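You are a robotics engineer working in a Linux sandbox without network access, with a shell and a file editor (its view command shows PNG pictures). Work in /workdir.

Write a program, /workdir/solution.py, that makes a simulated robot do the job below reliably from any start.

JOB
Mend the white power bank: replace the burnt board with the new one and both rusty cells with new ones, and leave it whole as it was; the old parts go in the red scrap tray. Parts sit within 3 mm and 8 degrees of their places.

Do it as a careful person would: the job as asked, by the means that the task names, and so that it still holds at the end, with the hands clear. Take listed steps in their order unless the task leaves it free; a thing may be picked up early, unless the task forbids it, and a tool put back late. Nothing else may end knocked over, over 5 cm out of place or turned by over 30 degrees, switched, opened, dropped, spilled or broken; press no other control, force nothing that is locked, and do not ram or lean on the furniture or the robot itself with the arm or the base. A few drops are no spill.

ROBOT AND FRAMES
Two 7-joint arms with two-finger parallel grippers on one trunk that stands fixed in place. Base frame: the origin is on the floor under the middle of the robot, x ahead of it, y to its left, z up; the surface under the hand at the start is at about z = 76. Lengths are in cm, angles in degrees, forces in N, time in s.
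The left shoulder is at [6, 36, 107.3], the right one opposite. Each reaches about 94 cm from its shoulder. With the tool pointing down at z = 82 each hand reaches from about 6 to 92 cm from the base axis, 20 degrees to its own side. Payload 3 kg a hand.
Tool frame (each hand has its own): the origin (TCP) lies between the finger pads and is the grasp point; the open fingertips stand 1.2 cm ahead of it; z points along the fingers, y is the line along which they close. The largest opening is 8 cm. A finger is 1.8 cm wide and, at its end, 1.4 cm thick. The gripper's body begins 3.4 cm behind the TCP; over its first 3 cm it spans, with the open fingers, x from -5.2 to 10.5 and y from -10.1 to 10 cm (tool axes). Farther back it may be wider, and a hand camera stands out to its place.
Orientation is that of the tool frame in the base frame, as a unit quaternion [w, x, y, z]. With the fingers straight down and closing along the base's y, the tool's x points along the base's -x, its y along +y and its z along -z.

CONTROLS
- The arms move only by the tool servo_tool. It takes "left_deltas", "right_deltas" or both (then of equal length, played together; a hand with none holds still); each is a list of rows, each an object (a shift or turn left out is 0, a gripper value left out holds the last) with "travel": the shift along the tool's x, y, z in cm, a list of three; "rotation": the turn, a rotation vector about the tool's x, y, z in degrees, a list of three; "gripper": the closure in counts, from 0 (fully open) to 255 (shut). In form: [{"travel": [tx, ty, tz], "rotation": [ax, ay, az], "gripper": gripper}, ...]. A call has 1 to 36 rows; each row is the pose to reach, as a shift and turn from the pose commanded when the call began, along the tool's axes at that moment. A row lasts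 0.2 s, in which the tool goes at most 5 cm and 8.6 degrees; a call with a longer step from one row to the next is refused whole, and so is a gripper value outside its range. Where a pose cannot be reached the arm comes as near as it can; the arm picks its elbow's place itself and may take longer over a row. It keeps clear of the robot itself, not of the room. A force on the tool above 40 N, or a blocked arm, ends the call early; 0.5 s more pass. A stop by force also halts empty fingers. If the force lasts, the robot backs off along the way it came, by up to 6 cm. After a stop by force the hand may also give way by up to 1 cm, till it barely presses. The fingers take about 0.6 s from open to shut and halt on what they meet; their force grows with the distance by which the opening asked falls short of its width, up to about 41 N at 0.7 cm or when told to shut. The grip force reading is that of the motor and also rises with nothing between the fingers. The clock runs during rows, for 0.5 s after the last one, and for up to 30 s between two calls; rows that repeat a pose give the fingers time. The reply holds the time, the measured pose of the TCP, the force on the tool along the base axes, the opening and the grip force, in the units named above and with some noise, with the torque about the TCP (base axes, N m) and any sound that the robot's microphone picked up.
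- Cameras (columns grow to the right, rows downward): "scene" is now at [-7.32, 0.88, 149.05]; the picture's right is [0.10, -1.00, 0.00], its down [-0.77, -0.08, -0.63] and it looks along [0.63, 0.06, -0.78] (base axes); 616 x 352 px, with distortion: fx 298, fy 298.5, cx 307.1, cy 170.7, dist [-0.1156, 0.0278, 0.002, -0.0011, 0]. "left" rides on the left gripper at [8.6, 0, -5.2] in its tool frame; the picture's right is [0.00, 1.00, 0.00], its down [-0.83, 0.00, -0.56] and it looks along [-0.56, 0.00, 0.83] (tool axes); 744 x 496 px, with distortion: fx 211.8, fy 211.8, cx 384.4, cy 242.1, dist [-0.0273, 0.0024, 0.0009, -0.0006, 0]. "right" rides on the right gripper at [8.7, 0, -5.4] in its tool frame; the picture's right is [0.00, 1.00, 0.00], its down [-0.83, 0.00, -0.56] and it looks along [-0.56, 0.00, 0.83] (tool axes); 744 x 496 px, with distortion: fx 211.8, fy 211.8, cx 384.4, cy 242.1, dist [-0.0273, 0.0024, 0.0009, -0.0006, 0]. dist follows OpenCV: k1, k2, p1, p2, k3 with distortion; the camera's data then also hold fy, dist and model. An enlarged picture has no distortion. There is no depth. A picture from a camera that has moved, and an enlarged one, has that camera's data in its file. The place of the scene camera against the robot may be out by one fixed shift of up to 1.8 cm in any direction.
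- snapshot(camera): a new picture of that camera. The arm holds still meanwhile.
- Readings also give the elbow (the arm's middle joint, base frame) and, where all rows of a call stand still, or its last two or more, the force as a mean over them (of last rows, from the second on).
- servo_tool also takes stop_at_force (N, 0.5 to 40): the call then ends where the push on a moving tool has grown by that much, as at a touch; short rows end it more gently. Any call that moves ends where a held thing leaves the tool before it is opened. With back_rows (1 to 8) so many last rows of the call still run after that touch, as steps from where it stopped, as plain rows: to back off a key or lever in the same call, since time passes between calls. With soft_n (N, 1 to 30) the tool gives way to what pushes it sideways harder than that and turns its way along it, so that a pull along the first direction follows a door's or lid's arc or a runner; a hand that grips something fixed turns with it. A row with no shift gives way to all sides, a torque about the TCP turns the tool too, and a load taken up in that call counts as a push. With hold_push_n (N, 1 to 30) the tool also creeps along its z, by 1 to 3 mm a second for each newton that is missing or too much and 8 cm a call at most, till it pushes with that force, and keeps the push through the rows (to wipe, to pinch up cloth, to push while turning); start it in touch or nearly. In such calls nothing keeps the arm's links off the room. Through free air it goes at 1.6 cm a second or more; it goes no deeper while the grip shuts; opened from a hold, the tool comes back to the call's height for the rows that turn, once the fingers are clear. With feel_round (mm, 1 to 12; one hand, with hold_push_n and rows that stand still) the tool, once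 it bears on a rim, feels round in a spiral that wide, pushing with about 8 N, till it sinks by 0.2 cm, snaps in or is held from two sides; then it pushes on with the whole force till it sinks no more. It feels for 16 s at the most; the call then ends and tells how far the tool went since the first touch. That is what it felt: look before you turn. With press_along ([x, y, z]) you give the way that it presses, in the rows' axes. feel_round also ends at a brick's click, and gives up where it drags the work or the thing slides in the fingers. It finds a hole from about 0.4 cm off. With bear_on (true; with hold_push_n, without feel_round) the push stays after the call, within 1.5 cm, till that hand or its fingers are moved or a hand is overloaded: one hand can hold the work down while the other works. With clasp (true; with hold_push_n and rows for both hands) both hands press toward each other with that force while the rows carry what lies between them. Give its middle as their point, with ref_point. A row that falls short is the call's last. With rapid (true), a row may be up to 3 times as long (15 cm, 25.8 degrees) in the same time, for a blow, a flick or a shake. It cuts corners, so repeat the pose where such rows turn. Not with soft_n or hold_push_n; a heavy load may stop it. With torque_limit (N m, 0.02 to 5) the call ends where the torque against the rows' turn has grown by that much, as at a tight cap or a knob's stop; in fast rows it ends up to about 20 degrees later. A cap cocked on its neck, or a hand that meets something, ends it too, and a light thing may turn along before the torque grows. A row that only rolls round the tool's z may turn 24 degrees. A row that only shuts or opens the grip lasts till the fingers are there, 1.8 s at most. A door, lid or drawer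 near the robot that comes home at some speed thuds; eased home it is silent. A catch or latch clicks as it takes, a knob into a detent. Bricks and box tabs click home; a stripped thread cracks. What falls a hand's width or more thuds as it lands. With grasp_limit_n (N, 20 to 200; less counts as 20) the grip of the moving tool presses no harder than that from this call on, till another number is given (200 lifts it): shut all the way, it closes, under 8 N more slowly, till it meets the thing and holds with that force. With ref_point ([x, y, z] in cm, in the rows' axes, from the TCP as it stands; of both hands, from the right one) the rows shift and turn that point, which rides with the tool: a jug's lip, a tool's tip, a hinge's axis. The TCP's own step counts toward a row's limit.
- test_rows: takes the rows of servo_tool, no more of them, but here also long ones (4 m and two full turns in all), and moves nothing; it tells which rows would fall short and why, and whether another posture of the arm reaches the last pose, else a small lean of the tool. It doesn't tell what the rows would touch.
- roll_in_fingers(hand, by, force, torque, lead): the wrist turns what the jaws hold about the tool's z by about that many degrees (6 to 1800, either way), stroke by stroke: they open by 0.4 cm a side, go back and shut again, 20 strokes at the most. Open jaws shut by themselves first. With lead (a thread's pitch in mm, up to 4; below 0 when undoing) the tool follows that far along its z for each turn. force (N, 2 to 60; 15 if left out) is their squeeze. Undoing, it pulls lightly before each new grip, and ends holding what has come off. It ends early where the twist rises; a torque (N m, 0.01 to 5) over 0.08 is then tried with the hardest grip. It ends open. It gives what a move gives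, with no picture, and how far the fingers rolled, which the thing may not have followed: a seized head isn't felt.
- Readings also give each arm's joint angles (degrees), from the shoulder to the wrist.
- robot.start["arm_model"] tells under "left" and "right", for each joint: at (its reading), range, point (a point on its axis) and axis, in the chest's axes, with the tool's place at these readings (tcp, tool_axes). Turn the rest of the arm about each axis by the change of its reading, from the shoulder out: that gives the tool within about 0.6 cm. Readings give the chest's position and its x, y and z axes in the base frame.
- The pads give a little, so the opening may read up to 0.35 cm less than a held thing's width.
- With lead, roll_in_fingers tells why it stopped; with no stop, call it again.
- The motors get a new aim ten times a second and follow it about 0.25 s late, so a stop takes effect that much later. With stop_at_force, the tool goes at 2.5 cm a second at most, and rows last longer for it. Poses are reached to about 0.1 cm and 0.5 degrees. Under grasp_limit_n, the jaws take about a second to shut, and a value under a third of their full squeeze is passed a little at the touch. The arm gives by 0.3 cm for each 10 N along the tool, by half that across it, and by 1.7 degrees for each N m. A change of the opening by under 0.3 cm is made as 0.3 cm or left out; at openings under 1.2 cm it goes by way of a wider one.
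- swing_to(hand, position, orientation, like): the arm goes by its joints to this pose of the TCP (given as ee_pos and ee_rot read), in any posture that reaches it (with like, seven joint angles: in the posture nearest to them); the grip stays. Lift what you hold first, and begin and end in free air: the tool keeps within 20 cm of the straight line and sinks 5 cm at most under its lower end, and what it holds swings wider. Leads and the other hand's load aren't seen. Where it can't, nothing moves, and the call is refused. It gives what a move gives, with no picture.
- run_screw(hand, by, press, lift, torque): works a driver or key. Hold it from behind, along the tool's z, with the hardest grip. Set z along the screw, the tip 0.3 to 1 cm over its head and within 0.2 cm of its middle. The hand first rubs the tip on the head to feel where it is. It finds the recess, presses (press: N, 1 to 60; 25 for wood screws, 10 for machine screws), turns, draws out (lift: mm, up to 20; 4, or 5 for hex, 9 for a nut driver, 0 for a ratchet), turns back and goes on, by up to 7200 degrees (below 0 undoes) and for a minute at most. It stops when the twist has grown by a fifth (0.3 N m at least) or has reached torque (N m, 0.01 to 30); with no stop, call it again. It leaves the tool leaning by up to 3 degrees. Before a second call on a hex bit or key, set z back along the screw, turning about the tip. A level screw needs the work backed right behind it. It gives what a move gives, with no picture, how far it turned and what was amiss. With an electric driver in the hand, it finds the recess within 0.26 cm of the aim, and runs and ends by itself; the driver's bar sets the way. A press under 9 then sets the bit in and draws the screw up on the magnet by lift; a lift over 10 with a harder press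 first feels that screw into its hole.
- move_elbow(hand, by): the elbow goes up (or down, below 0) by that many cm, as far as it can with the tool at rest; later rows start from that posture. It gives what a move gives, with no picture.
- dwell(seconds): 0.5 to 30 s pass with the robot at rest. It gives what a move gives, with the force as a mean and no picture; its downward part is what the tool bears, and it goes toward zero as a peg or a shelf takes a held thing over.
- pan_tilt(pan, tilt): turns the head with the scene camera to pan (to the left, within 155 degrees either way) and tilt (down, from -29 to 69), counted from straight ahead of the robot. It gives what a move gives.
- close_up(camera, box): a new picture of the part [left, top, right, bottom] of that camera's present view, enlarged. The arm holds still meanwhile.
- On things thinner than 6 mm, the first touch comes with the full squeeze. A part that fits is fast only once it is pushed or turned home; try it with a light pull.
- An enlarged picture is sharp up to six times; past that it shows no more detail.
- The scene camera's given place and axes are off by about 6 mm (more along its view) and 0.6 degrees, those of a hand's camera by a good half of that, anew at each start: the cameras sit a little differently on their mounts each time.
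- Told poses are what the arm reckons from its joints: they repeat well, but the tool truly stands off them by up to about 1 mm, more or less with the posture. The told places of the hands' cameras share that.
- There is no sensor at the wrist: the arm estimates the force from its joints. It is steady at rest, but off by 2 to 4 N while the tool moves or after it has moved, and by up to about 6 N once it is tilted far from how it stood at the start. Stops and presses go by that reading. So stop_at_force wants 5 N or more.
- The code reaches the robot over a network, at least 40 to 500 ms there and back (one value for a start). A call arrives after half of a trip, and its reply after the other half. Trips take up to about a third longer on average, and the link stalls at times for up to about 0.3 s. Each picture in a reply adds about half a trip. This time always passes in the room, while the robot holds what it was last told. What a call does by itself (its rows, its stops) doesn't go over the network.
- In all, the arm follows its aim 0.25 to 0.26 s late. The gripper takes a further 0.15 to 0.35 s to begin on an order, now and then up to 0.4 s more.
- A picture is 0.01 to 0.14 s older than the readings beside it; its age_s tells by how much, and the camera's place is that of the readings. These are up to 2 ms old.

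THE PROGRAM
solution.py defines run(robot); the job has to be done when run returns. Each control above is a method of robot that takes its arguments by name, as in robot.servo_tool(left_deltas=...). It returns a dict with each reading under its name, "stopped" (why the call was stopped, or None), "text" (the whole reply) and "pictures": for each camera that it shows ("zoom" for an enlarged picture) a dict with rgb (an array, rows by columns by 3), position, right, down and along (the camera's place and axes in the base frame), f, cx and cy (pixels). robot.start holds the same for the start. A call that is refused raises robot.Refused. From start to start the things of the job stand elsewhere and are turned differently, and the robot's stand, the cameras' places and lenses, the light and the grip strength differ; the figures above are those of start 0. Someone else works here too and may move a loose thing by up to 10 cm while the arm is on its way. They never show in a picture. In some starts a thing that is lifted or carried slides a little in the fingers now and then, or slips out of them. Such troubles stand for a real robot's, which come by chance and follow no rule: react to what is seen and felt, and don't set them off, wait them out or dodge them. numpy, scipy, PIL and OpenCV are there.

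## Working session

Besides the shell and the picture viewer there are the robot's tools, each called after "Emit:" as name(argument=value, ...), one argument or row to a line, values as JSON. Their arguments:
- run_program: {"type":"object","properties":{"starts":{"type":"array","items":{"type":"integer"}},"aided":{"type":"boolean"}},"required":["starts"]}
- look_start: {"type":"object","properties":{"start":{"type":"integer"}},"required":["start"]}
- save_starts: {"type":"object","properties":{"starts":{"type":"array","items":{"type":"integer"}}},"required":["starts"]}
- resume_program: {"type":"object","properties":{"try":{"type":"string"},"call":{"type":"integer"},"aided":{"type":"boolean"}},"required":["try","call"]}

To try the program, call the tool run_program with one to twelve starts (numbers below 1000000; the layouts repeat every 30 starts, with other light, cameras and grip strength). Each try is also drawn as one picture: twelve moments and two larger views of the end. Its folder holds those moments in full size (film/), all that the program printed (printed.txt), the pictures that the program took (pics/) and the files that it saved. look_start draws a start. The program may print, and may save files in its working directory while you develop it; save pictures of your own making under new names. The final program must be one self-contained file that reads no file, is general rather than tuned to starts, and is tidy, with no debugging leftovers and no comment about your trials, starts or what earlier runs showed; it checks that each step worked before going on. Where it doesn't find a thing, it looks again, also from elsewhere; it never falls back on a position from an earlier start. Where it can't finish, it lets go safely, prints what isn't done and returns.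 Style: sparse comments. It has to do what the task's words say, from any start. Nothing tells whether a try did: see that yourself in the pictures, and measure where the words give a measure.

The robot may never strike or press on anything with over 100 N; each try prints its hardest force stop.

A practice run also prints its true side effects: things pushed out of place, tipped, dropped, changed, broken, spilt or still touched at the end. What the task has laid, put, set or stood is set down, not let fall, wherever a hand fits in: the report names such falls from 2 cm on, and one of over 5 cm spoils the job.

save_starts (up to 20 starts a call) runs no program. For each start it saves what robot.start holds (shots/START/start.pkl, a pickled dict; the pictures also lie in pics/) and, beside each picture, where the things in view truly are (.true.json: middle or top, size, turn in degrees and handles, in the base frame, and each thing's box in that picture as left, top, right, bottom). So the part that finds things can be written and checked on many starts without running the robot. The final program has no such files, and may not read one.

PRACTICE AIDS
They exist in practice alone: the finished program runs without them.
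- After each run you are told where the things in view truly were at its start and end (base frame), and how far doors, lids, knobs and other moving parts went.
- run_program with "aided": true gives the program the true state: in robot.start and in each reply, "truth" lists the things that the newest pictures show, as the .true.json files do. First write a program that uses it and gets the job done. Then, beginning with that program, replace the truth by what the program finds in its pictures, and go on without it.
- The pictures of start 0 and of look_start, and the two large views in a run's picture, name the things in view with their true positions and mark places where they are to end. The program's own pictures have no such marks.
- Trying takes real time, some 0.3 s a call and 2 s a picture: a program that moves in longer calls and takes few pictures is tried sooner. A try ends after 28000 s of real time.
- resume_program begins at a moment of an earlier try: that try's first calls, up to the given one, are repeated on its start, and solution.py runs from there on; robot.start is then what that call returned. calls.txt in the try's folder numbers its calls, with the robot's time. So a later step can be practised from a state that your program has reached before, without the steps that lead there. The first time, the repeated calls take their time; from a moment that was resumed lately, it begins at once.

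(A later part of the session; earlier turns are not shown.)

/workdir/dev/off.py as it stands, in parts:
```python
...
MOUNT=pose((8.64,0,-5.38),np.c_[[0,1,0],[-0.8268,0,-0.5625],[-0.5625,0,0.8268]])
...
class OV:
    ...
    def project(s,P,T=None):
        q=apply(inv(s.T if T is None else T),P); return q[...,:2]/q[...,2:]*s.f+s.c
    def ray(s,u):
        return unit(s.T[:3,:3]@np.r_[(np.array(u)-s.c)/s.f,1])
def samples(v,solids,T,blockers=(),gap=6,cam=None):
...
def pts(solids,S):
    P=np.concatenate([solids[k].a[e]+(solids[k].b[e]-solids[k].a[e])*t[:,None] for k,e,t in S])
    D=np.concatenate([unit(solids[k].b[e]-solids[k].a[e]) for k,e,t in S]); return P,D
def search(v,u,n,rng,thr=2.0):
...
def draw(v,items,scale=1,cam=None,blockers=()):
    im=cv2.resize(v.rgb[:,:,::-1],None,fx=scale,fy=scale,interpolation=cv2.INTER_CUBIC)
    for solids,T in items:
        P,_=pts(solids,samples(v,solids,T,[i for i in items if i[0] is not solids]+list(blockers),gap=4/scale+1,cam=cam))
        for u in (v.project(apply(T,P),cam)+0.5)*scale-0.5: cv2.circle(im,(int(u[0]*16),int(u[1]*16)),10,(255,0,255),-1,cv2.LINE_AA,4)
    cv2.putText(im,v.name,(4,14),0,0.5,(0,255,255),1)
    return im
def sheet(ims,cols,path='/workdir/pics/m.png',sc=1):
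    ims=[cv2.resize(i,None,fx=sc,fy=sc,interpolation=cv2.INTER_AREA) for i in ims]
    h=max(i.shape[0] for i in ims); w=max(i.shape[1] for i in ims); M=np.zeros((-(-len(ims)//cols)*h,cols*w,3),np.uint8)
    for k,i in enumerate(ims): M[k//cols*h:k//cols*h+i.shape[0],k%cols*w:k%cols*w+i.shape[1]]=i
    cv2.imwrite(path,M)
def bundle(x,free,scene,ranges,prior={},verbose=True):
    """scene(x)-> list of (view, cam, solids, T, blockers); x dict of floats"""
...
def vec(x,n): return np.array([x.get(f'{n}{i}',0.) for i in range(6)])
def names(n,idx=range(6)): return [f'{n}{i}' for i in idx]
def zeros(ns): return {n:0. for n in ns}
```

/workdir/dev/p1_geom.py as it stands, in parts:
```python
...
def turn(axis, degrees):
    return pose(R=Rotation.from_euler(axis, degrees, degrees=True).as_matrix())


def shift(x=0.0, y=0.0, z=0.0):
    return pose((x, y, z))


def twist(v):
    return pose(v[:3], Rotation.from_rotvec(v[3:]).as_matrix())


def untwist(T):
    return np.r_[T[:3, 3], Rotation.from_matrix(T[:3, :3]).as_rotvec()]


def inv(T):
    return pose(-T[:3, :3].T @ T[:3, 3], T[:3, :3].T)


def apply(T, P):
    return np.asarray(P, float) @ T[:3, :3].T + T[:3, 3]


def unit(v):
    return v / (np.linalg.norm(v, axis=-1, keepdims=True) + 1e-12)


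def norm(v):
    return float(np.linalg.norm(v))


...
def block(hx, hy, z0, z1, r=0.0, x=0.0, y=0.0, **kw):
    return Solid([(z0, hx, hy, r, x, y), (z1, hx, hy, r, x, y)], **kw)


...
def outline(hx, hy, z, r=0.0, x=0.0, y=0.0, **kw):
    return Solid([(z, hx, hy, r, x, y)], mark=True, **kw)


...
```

View /workdir/pics/m.png

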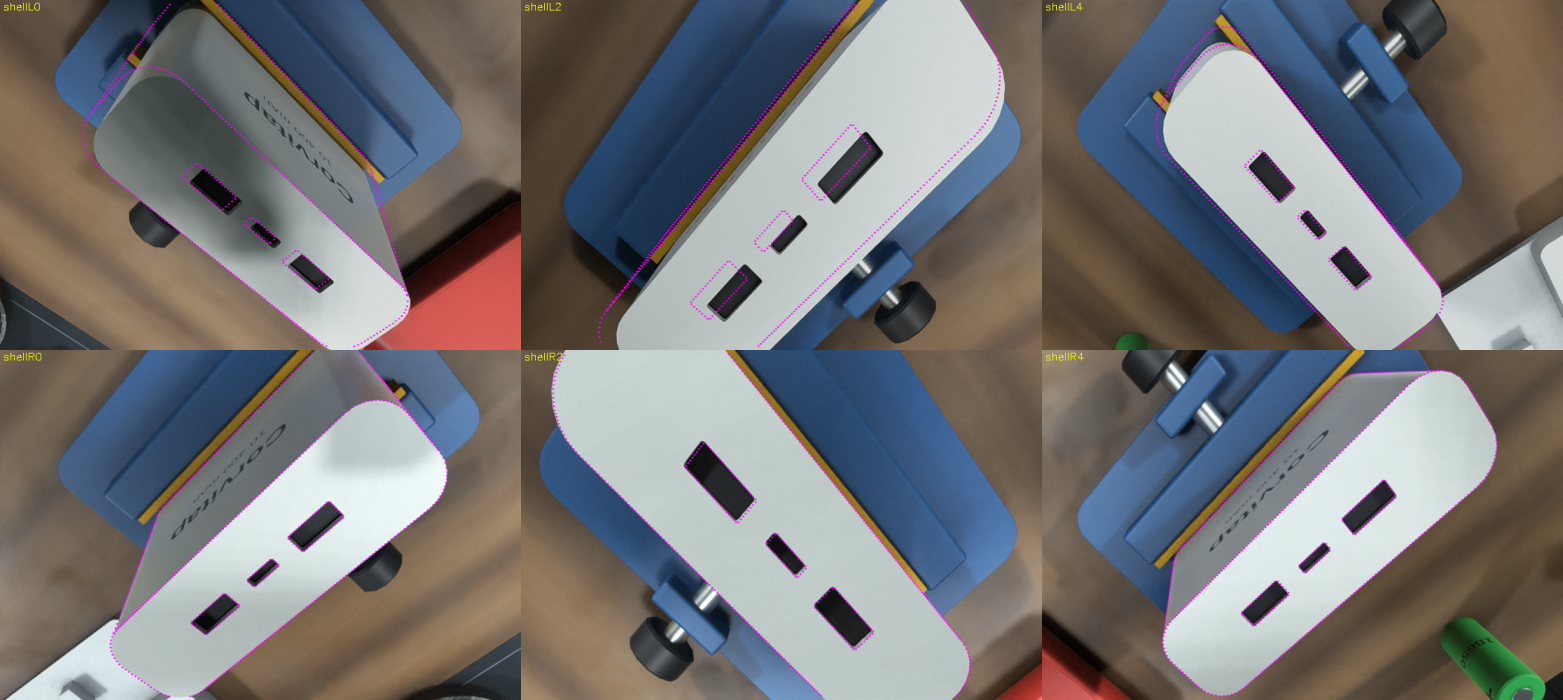

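```bash
cd /workdir; cat >> dev/off.py <<'E'
def score(v,cam,sol,T,bl=()):
    P,D=pts(sol,samples(v,sol,T,bl,cam=cam)); u=v.project(apply(T,P),cam); tg=unit(v.project(apply(T,P+0.01*D),cam)-u)
    d,ok,_=search(v,u,np.c_[tg[:,1],-tg[:,0]],3); return (ok&(abs(d)<1)).mean()
def grid_init(v,cam,sol,T,span=40,step=3,bl=()):
    P,D=pts(sol,samples(v,sol,T,bl,cam=cam)); u=v.project(apply(T,P),cam); tg=unit(v.project(apply(T,P+0.01*D),cam)-u); n=np.c_[tg[:,1],-tg[:,0]]
    im=cv2.GaussianBlur(v.img,(0,0),2.5); gx=cv2.Sobel(im,-1,1,0)/8; gy=cv2.Sobel(im,-1,0,1)/8
    o=np.stack(np.meshgrid(*[np.arange(-span,span+1,step)]*2),-1).reshape(-1,2); q=(u[None]+o[:,None]).astype(np.float32)
    g=cv2.remap(gx,q[...,0],q[...,1],1)*n[:,0,None]+cv2.remap(gy,q[...,0],q[...,1],1)*n[:,1,None]
    b=o[np.sqrt(np.linalg.norm(g,axis=2)).sum(1).argmax()]; z=apply(inv(cam),apply(T,P))[:,2].mean()
    return cam@shift(-b[0]*z/v.f,-b[1]*z/v.f,0)
def solo(v,cam,sol,T,ranges=(12,10,8,5,3,3),bl=()):
    x=bundle(zeros(names('c')),names('c'),lambda x:[(v,T@twist(vec(x,'c'))@inv(T)@cam,sol,T,bl)],ranges,{**{k:0.02 for k in names('c',(3,4,5))},**{k:0.5 for k in names('c',(0,1,2))}},verbose=False)
    return T@twist(vec(x,'c'))@inv(T)@cam
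E
cat > dev/c1.py <<'E'
exec(open('/workdir/dev/off.py').read())
from scipy.optimize import least_squares
import pickle
R='/workdir/runs/012_start0/'
V=[OV(R+f'shell{h}{i}') for h in 'LR' for i in range(6)]
def shell(x): return [block(x['a'],x['b'],0,x['h'],x['r'])]+[outline(x['pa'],x['pb'],x['h'],0.05,s*x['px']) for s in (-1,1)]+[outline(x['qa'],x['qb'],x['h'],0.05)]
x=dict(a=4.7,b=1.45,h=7.7,r=0.9,pa=0.64,pb=0.27,px=1.69,qa=0.42,qb=0.135)
T=shift(55,6,79.6)@turn('z',-90); s=shell(x)
for v in V:
    best=None
    for dz in (-0.4,0,0.4):
        c=solo(v,grid_init(v,v.told@shift(0,0,dz),s,T),s,T); sc=score(v,c,s,T)
        if best is None or sc>best[0]: best=(sc,c)
    v.T=best[1]; print(v.name,round(best[0],2),untwist(inv(v.told)@v.T)*[1,1,1,57.3,57.3,57.3])
for i,v in enumerate(V): x.update(zeros(names(f'v{i}_')))
def scene(x):
    s=shell(x); return [(v,v.T@twist(vec(x,f'v{i}_')),s,T,[]) for i,v in enumerate(V)]
x=bundle(x,[k for k in x if k!='a'],scene,[4,3,3])
print({k:round(float(v),3) for k,v in x.items() if k[0]!='v'})
for v,c,*_ in scene(x): v.T=c
for mode in ('cam','tool'):
  for h in ('left','right'):
    W=[v for v in V if v.hand==h]
    def res(p):
        out=[]
        for v in W:
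            base=v.told if mode=='cam' else v.tool@MOUNT
            E=twist(np.r_[p[6:9],0,0,0])@base@twist(p[:6])@inv(v.T)
            c=np.array([55,6,85.]); out.append(np.r_[apply(E,c)-c,untwist(E)[3:]*10])
        return np.r_[np.concatenate(out),p[6:]*0.05]
    r=least_squares(res,np.zeros(9)); print(mode,h,r.x[:3],np.degrees(r.x[3:6]),r.x[6:]); print((r.fun[:-3].reshape(-1,6)*[1,1,1,5.73,5.73,5.73]))
pickle.dump({v.name:v.T for v in V},open('/workdir/dev/shellcams.pkl','wb'))
E
python3 dev/c1.py
```

```text
shellL0 0.82 [-0.035 -0.574 -0.864 -0.61  -0.308  0.015]
shellL1 0.82 [-0.185 -0.676 -0.731 -0.986  0.361  0.176]
shellL2 0.97 [-0.208 -0.464 -0.943 -0.127 -0.005  0.158]
shellL3 0.82 [-0.209 -0.546 -0.638 -0.937  0.331  0.178]
shellL4 0.95 [-0.335 -0.447 -0.862 -0.282  0.3    0.391]
shellL5 0.95 [-0.22  -0.473 -0.898 -0.209 -0.049  0.149]
shellR0 0.99 [ 0.083 -0.193 -0.03  -0.009 -0.068 -0.063]
shellR1 0.98 [ 0.105 -0.117  0.037  0.003 -0.043 -0.064]
shellR2 0.95 [-0.002 -0.072  0.065  0.128  0.069  0.061]
shellR3 0.96 [-0.058 -0.114  0.06  -0.104 -0.012 -0.059]
shellR4 0.99 [-0.078 -0.168  0.016 -0.024 -0.017 -0.074]
shellR5 0.99 [-0.083 -0.19  -0.022 -0.01  -0.046 -0.086]
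med|r| per item [0.16 0.16 0.11 0.12 0.09 0.07 0.07 0.05 0.06 0.09 0.05 0.05]
{'a': 4.7, 'b': 1.456, 'h': 7.703, 'r': 0.907, 'pa': 0.637, 'pb': 0.266, 'px': 1.699, 'qa': 0.427, 'qb': 0.137}
cam left [-0.208 -0.518 -0.82 ] [-0.483  0.197  0.15 ] [-0.075  0.036  0.07 ]
[[-0.005  0.048 -0.023  0.247  0.511  0.17 ]
 [-0.087 -0.012  0.096 -0.342  0.609 -0.216]
 [ 0.046 -0.006 -0.085 -0.103 -0.371  0.118]
 [ 0.083  0.052  0.089  0.231 -0.577 -0.129]
 [-0.043 -0.03  -0.039  0.026  0.322  0.146]
 [ 0.007 -0.051 -0.038 -0.26  -0.203  0.14 ]]
cam right [-0.001 -0.187  0.015] [-0.026 -0.031 -0.067] [0.04  0.087 0.043]
[[ 0.02   0.008 -0.012  0.017 -0.029  0.014]
 [-0.01  -0.016  0.005 -0.008 -0.005 -0.007]
 [ 0.003 -0.003 -0.008 -0.026 -0.071  0.042]
 [-0.012 -0.012 -0.008 -0.088 -0.    -0.006]
 [-0.007  0.022  0.014 -0.011  0.002 -0.012]
 [ 0.007  0.001  0.007 -0.03   0.005 -0.007]]
tool left [-0.166 -0.588 -0.641] [-0.483  0.122  0.22 ] [0.004 0.048 0.137]
[[ 0.007  0.04  -0.021  0.442  0.599  0.322]
 [-0.107  0.006  0.075 -0.388  0.617 -0.236]
 [ 0.065 -0.001 -0.082 -0.104 -0.212 -0.253]
 [ 0.075  0.054  0.102  0.232 -0.442 -0.135]
 [-0.012 -0.022 -0.014  0.004  0.26   0.337]
 [-0.028 -0.077 -0.06  -0.299 -0.033  0.211]]
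tool right [ 0.023 -0.175 -0.069] [-0.048 -0.129  0.086] [ 0.02  -0.023 -0.015]
[[-0.005 -0.    -0.015  0.017 -0.016 -0.22 ]
 [ 0.009 -0.002  0.001 -0.024 -0.035  0.071]
 [-0.004  0.008  0.011 -0.068  0.04   0.123]
 [ 0.005 -0.007 -0.01  -0.027 -0.063  0.004]
 [-0.007 -0.009  0.02   0.016  0.059 -0.1  ]
 [ 0.001  0.009 -0.008 -0.006  0.092  0.176]]
```

```bash
cd /workdir; cat > dev/c2.py <<'E'
exec(open('/workdir/dev/off.py').read())
import pickle
R='/workdir/runs/012_start0/'
C=pickle.load(open('/workdir/dev/shellcams.pkl','rb'))
def shell(x): return [block(x['a'],x['b'],0,x['h'],x['r'])]+[outline(x['pa'],x['pb'],x['h'],0.05,s*x['px']) for s in (-1,1)]+[outline(x['qa'],x['qb'],x['h'],0.05)]
x=dict(a=4.7,b=1.45,h=7.7,r=0.9,pa=0.64,pb=0.27,px=1.69,qa=0.42,qb=0.135)
T=shift(55,6,79.6)@turn('z',-90); s=shell(x)
ims=[draw(OV(R+n),[(s,T)],cam=C[n]) for n in ('shellL1','shellL5')]
for n in ('fing_left_1.2','fing_right_1.2'):
    v=OV(R+n); print(v.f,v.c,v.w); ims.append(v.rgb[:,:,::-1])
sheet(ims,2)
E
python3 dev/c2.py
```

```text
1252.8 [ 373.7 -313.3] 1.2
1252.8 [ 373.7 -313.3] 1.2
```

View /workdir/pics/m.png

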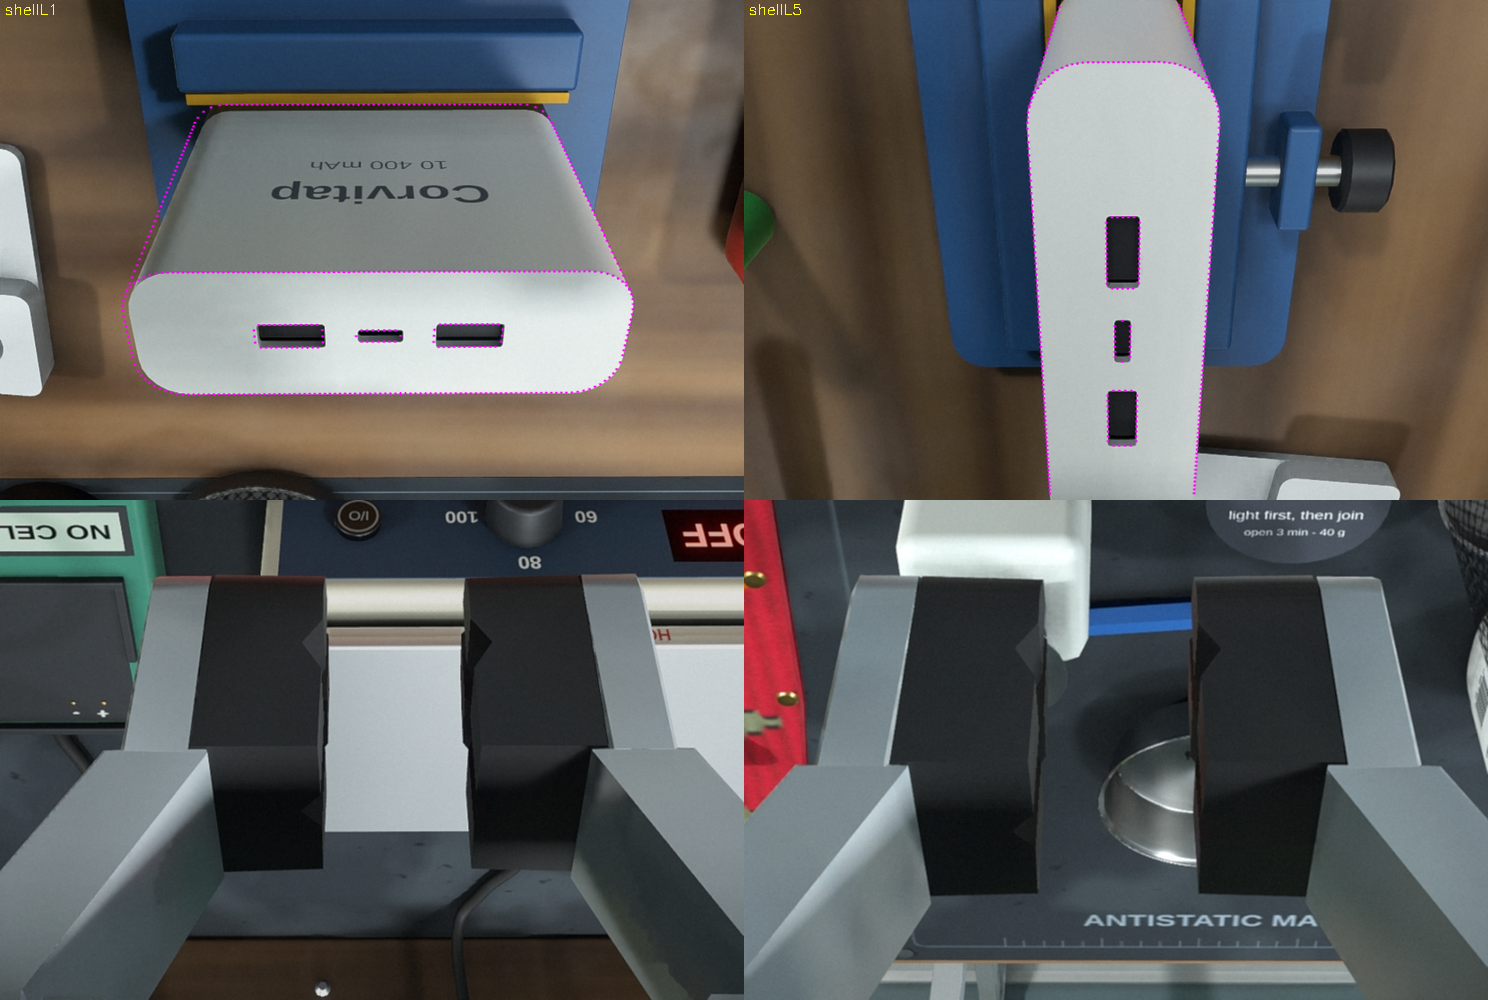

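```bash
cd /workdir; cat > dev/c3.py <<'E'
exec(open('/workdir/dev/off.py').read())
import pickle
R='/workdir/runs/012_start0/'
V=[OV(R+f'shell{h}{i}') for h in 'LR' for i in range(6)]
def shell(x): return [block(x['a'],x['b'],0,x['h'],x['r'])]+[outline(x['pa'],x['pb'],x['h'],0.05,s*x['px']) for s in (-1,1)]+[outline(x['qa'],x['qb'],x['h'],0.05)]
x=dict(a=4.7,b=1.455,h=7.7,r=0.905,pa=0.637,pb=0.266,px=1.7,qa=0.427,qb=0.137,**zeros(names('left')+names('right')+names('Bleft')+names('Bright')))
x.update(dict(zip(names('left'),[-0.2,-0.47,-0.9,-0.003,0,0.0026]))); x.update(dict(zip(names('right'),[0,-0.18,0.015,0,0,-0.001])))
x.update(Bright0=0.04,Bright1=0.087,Bright2=0.04)
for i in range(12): x.update(zeros(names(f'v{i}_',(0,1,2))))
def scene(x):
    T=shift(55,6,79.6)@turn('z',-90); s=shell(x)
    return [(v,shift(*vec(x,f'v{i}_')[:3])@shift(55,6,85)@twist(vec(x,'B'+v.hand))@shift(-55,-6,-85)@v.told@twist(vec(x,v.hand)),s,T,[]) for i,v in enumerate(V)]
pr={k:0.002 for k in x if k[-1] in '345' and k[0] in 'lrB'}
x=bundle(x,names('left')+names('Bleft',(0,1,2)),scene,[12,10,8,6,4],pr)
x=bundle(x,[k for k in x if k[0]!='v' and k!='a'],scene,[6,4,3,3])
for k in ('left','right','Bleft','Bright'): print(k,vec(x,k)*[1,1,1,57.3,57.3,57.3])
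x=bundle(x,[k for k in x if k!='a'],scene,[4,3,3],{k:0.001 for k in x if k[0]=='v'})
for k in ('left','right','Bleft','Bright'): print(k,vec(x,k)*[1,1,1,57.3,57.3,57.3])
print({k:round(float(v),3) for k,v in x.items() if len(k)<3})
print(np.array([vec(x,f'v{i}_')[:3] for i in range(12)]))
pickle.dump({k:vec(x,k) for k in ('left','right','Bleft','Bright')},open('/workdir/dev/he.pkl','wb'))
for h in ('left','right'):
    M=MOUNT@twist(vec(x,h)); v=OV(R+f'fing_{h}_1.2'); v.T=M
    pts_={'right':[(174,78),(150,260),(300,80),(292,262),(116,76),(90,258),(186,392),(294,392),(164,268),(62,266),(0,335),(572,78),(600,262),(634,78),(674,264),(562,394),(456,392),(586,268),(696,266)],'left':[(210,77),(189,245),(326,77),(322,246),(155,76),(124,246),(224,368),(322,368),(207,250),(102,250),(0,365)]}[h]
    for u in pts_:
        r=v.ray(u); o=M[:3,3]; print(h,u,o+r*(0.88-o[0])/r[0],o+r*(-0.6-o[2])/r[2])
E
python3 dev/c3.py
```

```text
med|r| per item [0.18 0.19 0.16 0.21 0.27 0.37 1.16 0.38 0.42 1.26 0.95 0.22]
med|r| per item [0.11 0.23 0.18 0.13 0.11 0.23 0.11 0.27 0.14 0.2  0.12 0.15]
left [-0.155  1.191 -3.279 -0.173 -0.036  0.088]
right [-0.01  -0.977  1.157 -0.017 -0.05  -0.013]
Bleft [-0.08   0.019 -2.819  0.035  0.011 -0.092]
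Bright [0.039 0.082 1.461 0.004 0.022 0.061]
med|r| per item [0.1  0.22 0.15 0.11 0.14 0.25 0.12 0.21 0.13 0.22 0.12 0.13]
left [-0.153  1.453 -3.665 -0.174 -0.049  0.108]
right [-0.002 -1.722  2.264 -0.007 -0.081  0.04 ]
Bleft [-0.08   0.018 -3.286  0.033  0.009 -0.066]
Bright [ 0.04   0.084  2.788 -0.012  0.02   0.119]
{'a': 4.7, 'b': 1.457, 'h': 7.711, 'r': 0.901, 'pa': 0.638, 'pb': 0.267, 'px': 1.7, 'qa': 0.428, 'qb': 0.137}
[[-0.  0. -0.]
 [-0. -0. -0.]
 [ 0. -0.  0.]
 [-0.  0.  0.]
 [ 0.  0. -0.]
 [ 0.  0. -0.]
 [-0.  0. -0.]
 [ 0.  0.  0.]
 [-0.  0. -0.]
 [ 0.  0.  0.]
 [ 0. -0. -0.]
 [-0. -0.  0.]]
left (210, 77) [ 0.88  -1.539 -2.419] [-1.423 -1.909 -0.6  ]
left (189, 245) [ 0.88  -1.531 -3.927] [-4.53  -2.397 -0.6  ]
left (326, 77) [ 0.88  -0.567 -2.421] [-1.426 -0.678 -0.6  ]
left (322, 246) [ 0.88  -0.55  -3.936] [-4.556 -0.8   -0.6  ]
left (155, 76) [ 0.88  -2.001 -2.408] [-1.405 -2.491 -0.6  ]
left (124, 246) [ 0.88  -2.01  -3.934] [-4.549 -3.18  -0.6  ]
left (224, 368) [ 0.88  -1.185 -4.823] [-7.384 -2.175 -0.6  ]
left (322, 368) [ 0.88  -0.52  -4.824] [-7.388 -0.872 -0.6  ]
left (207, 250) [ 0.88  -1.394 -3.967] [-4.636 -2.189 -0.6  ]
left (102, 250) [ 0.88  -2.167 -3.965] [-4.633 -3.455 -0.6  ]
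left (0, 365) [ 0.88  -2.712 -4.801] [-7.299 -5.14  -0.6  ]
right (174, 78) [ 0.88  -1.554  3.734] [ 6.345 -0.481 -0.6  ]
right (150, 260) [ 0.88  -1.518  2.246] [ 5.584 -0.616 -0.6  ]
right (300, 80) [ 0.88  -0.583  3.715] [ 6.337 -0.182 -0.6  ]
right (292, 262) [ 0.88  -0.564  2.232] [ 5.574 -0.23  -0.6  ]
right (116, 76) [ 0.88  -2.003  3.753] [ 6.352 -0.619 -0.6  ]
right (90, 258) [ 0.88  -1.923  2.26 ] [ 5.594 -0.778 -0.6  ]
right (186, 392) [ 0.88  -1.168  1.384] [ 4.88  -0.578 -0.6  ]
right (294, 392) [ 0.88  -0.505  1.384] [ 4.88 -0.25 -0.6 ]
right (164, 268) [ 0.88  -1.416  2.189] [ 5.546 -0.582 -0.6  ]
right (62, 266) [ 0.88  -2.1    2.204] [ 5.555 -0.86  -0.6  ]
right (0, 335) [ 0.88  -2.399  1.738] [ 5.203 -1.089 -0.6  ]
right (572, 78) [0.88  1.508 3.733] [ 6.344  0.465 -0.6  ]
right (600, 262) [0.88  1.5   2.232] [ 5.574  0.609 -0.6  ]
right (634, 78) [0.88  1.984 3.733] [ 6.344  0.613 -0.6  ]
right (674, 264) [0.88  1.993 2.217] [ 5.565  0.812 -0.6  ]
right (562, 394) [0.88  1.139 1.373] [ 4.868  0.564 -0.6  ]
right (456, 392) [0.88  0.49  1.384] [ 4.88   0.241 -0.6  ]
right (586, 268) [0.88  1.4   2.189] [ 5.545  0.573 -0.6  ]
right (696, 266) [0.88  2.137 2.203] [ 5.555  0.873 -0.6  ]
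```

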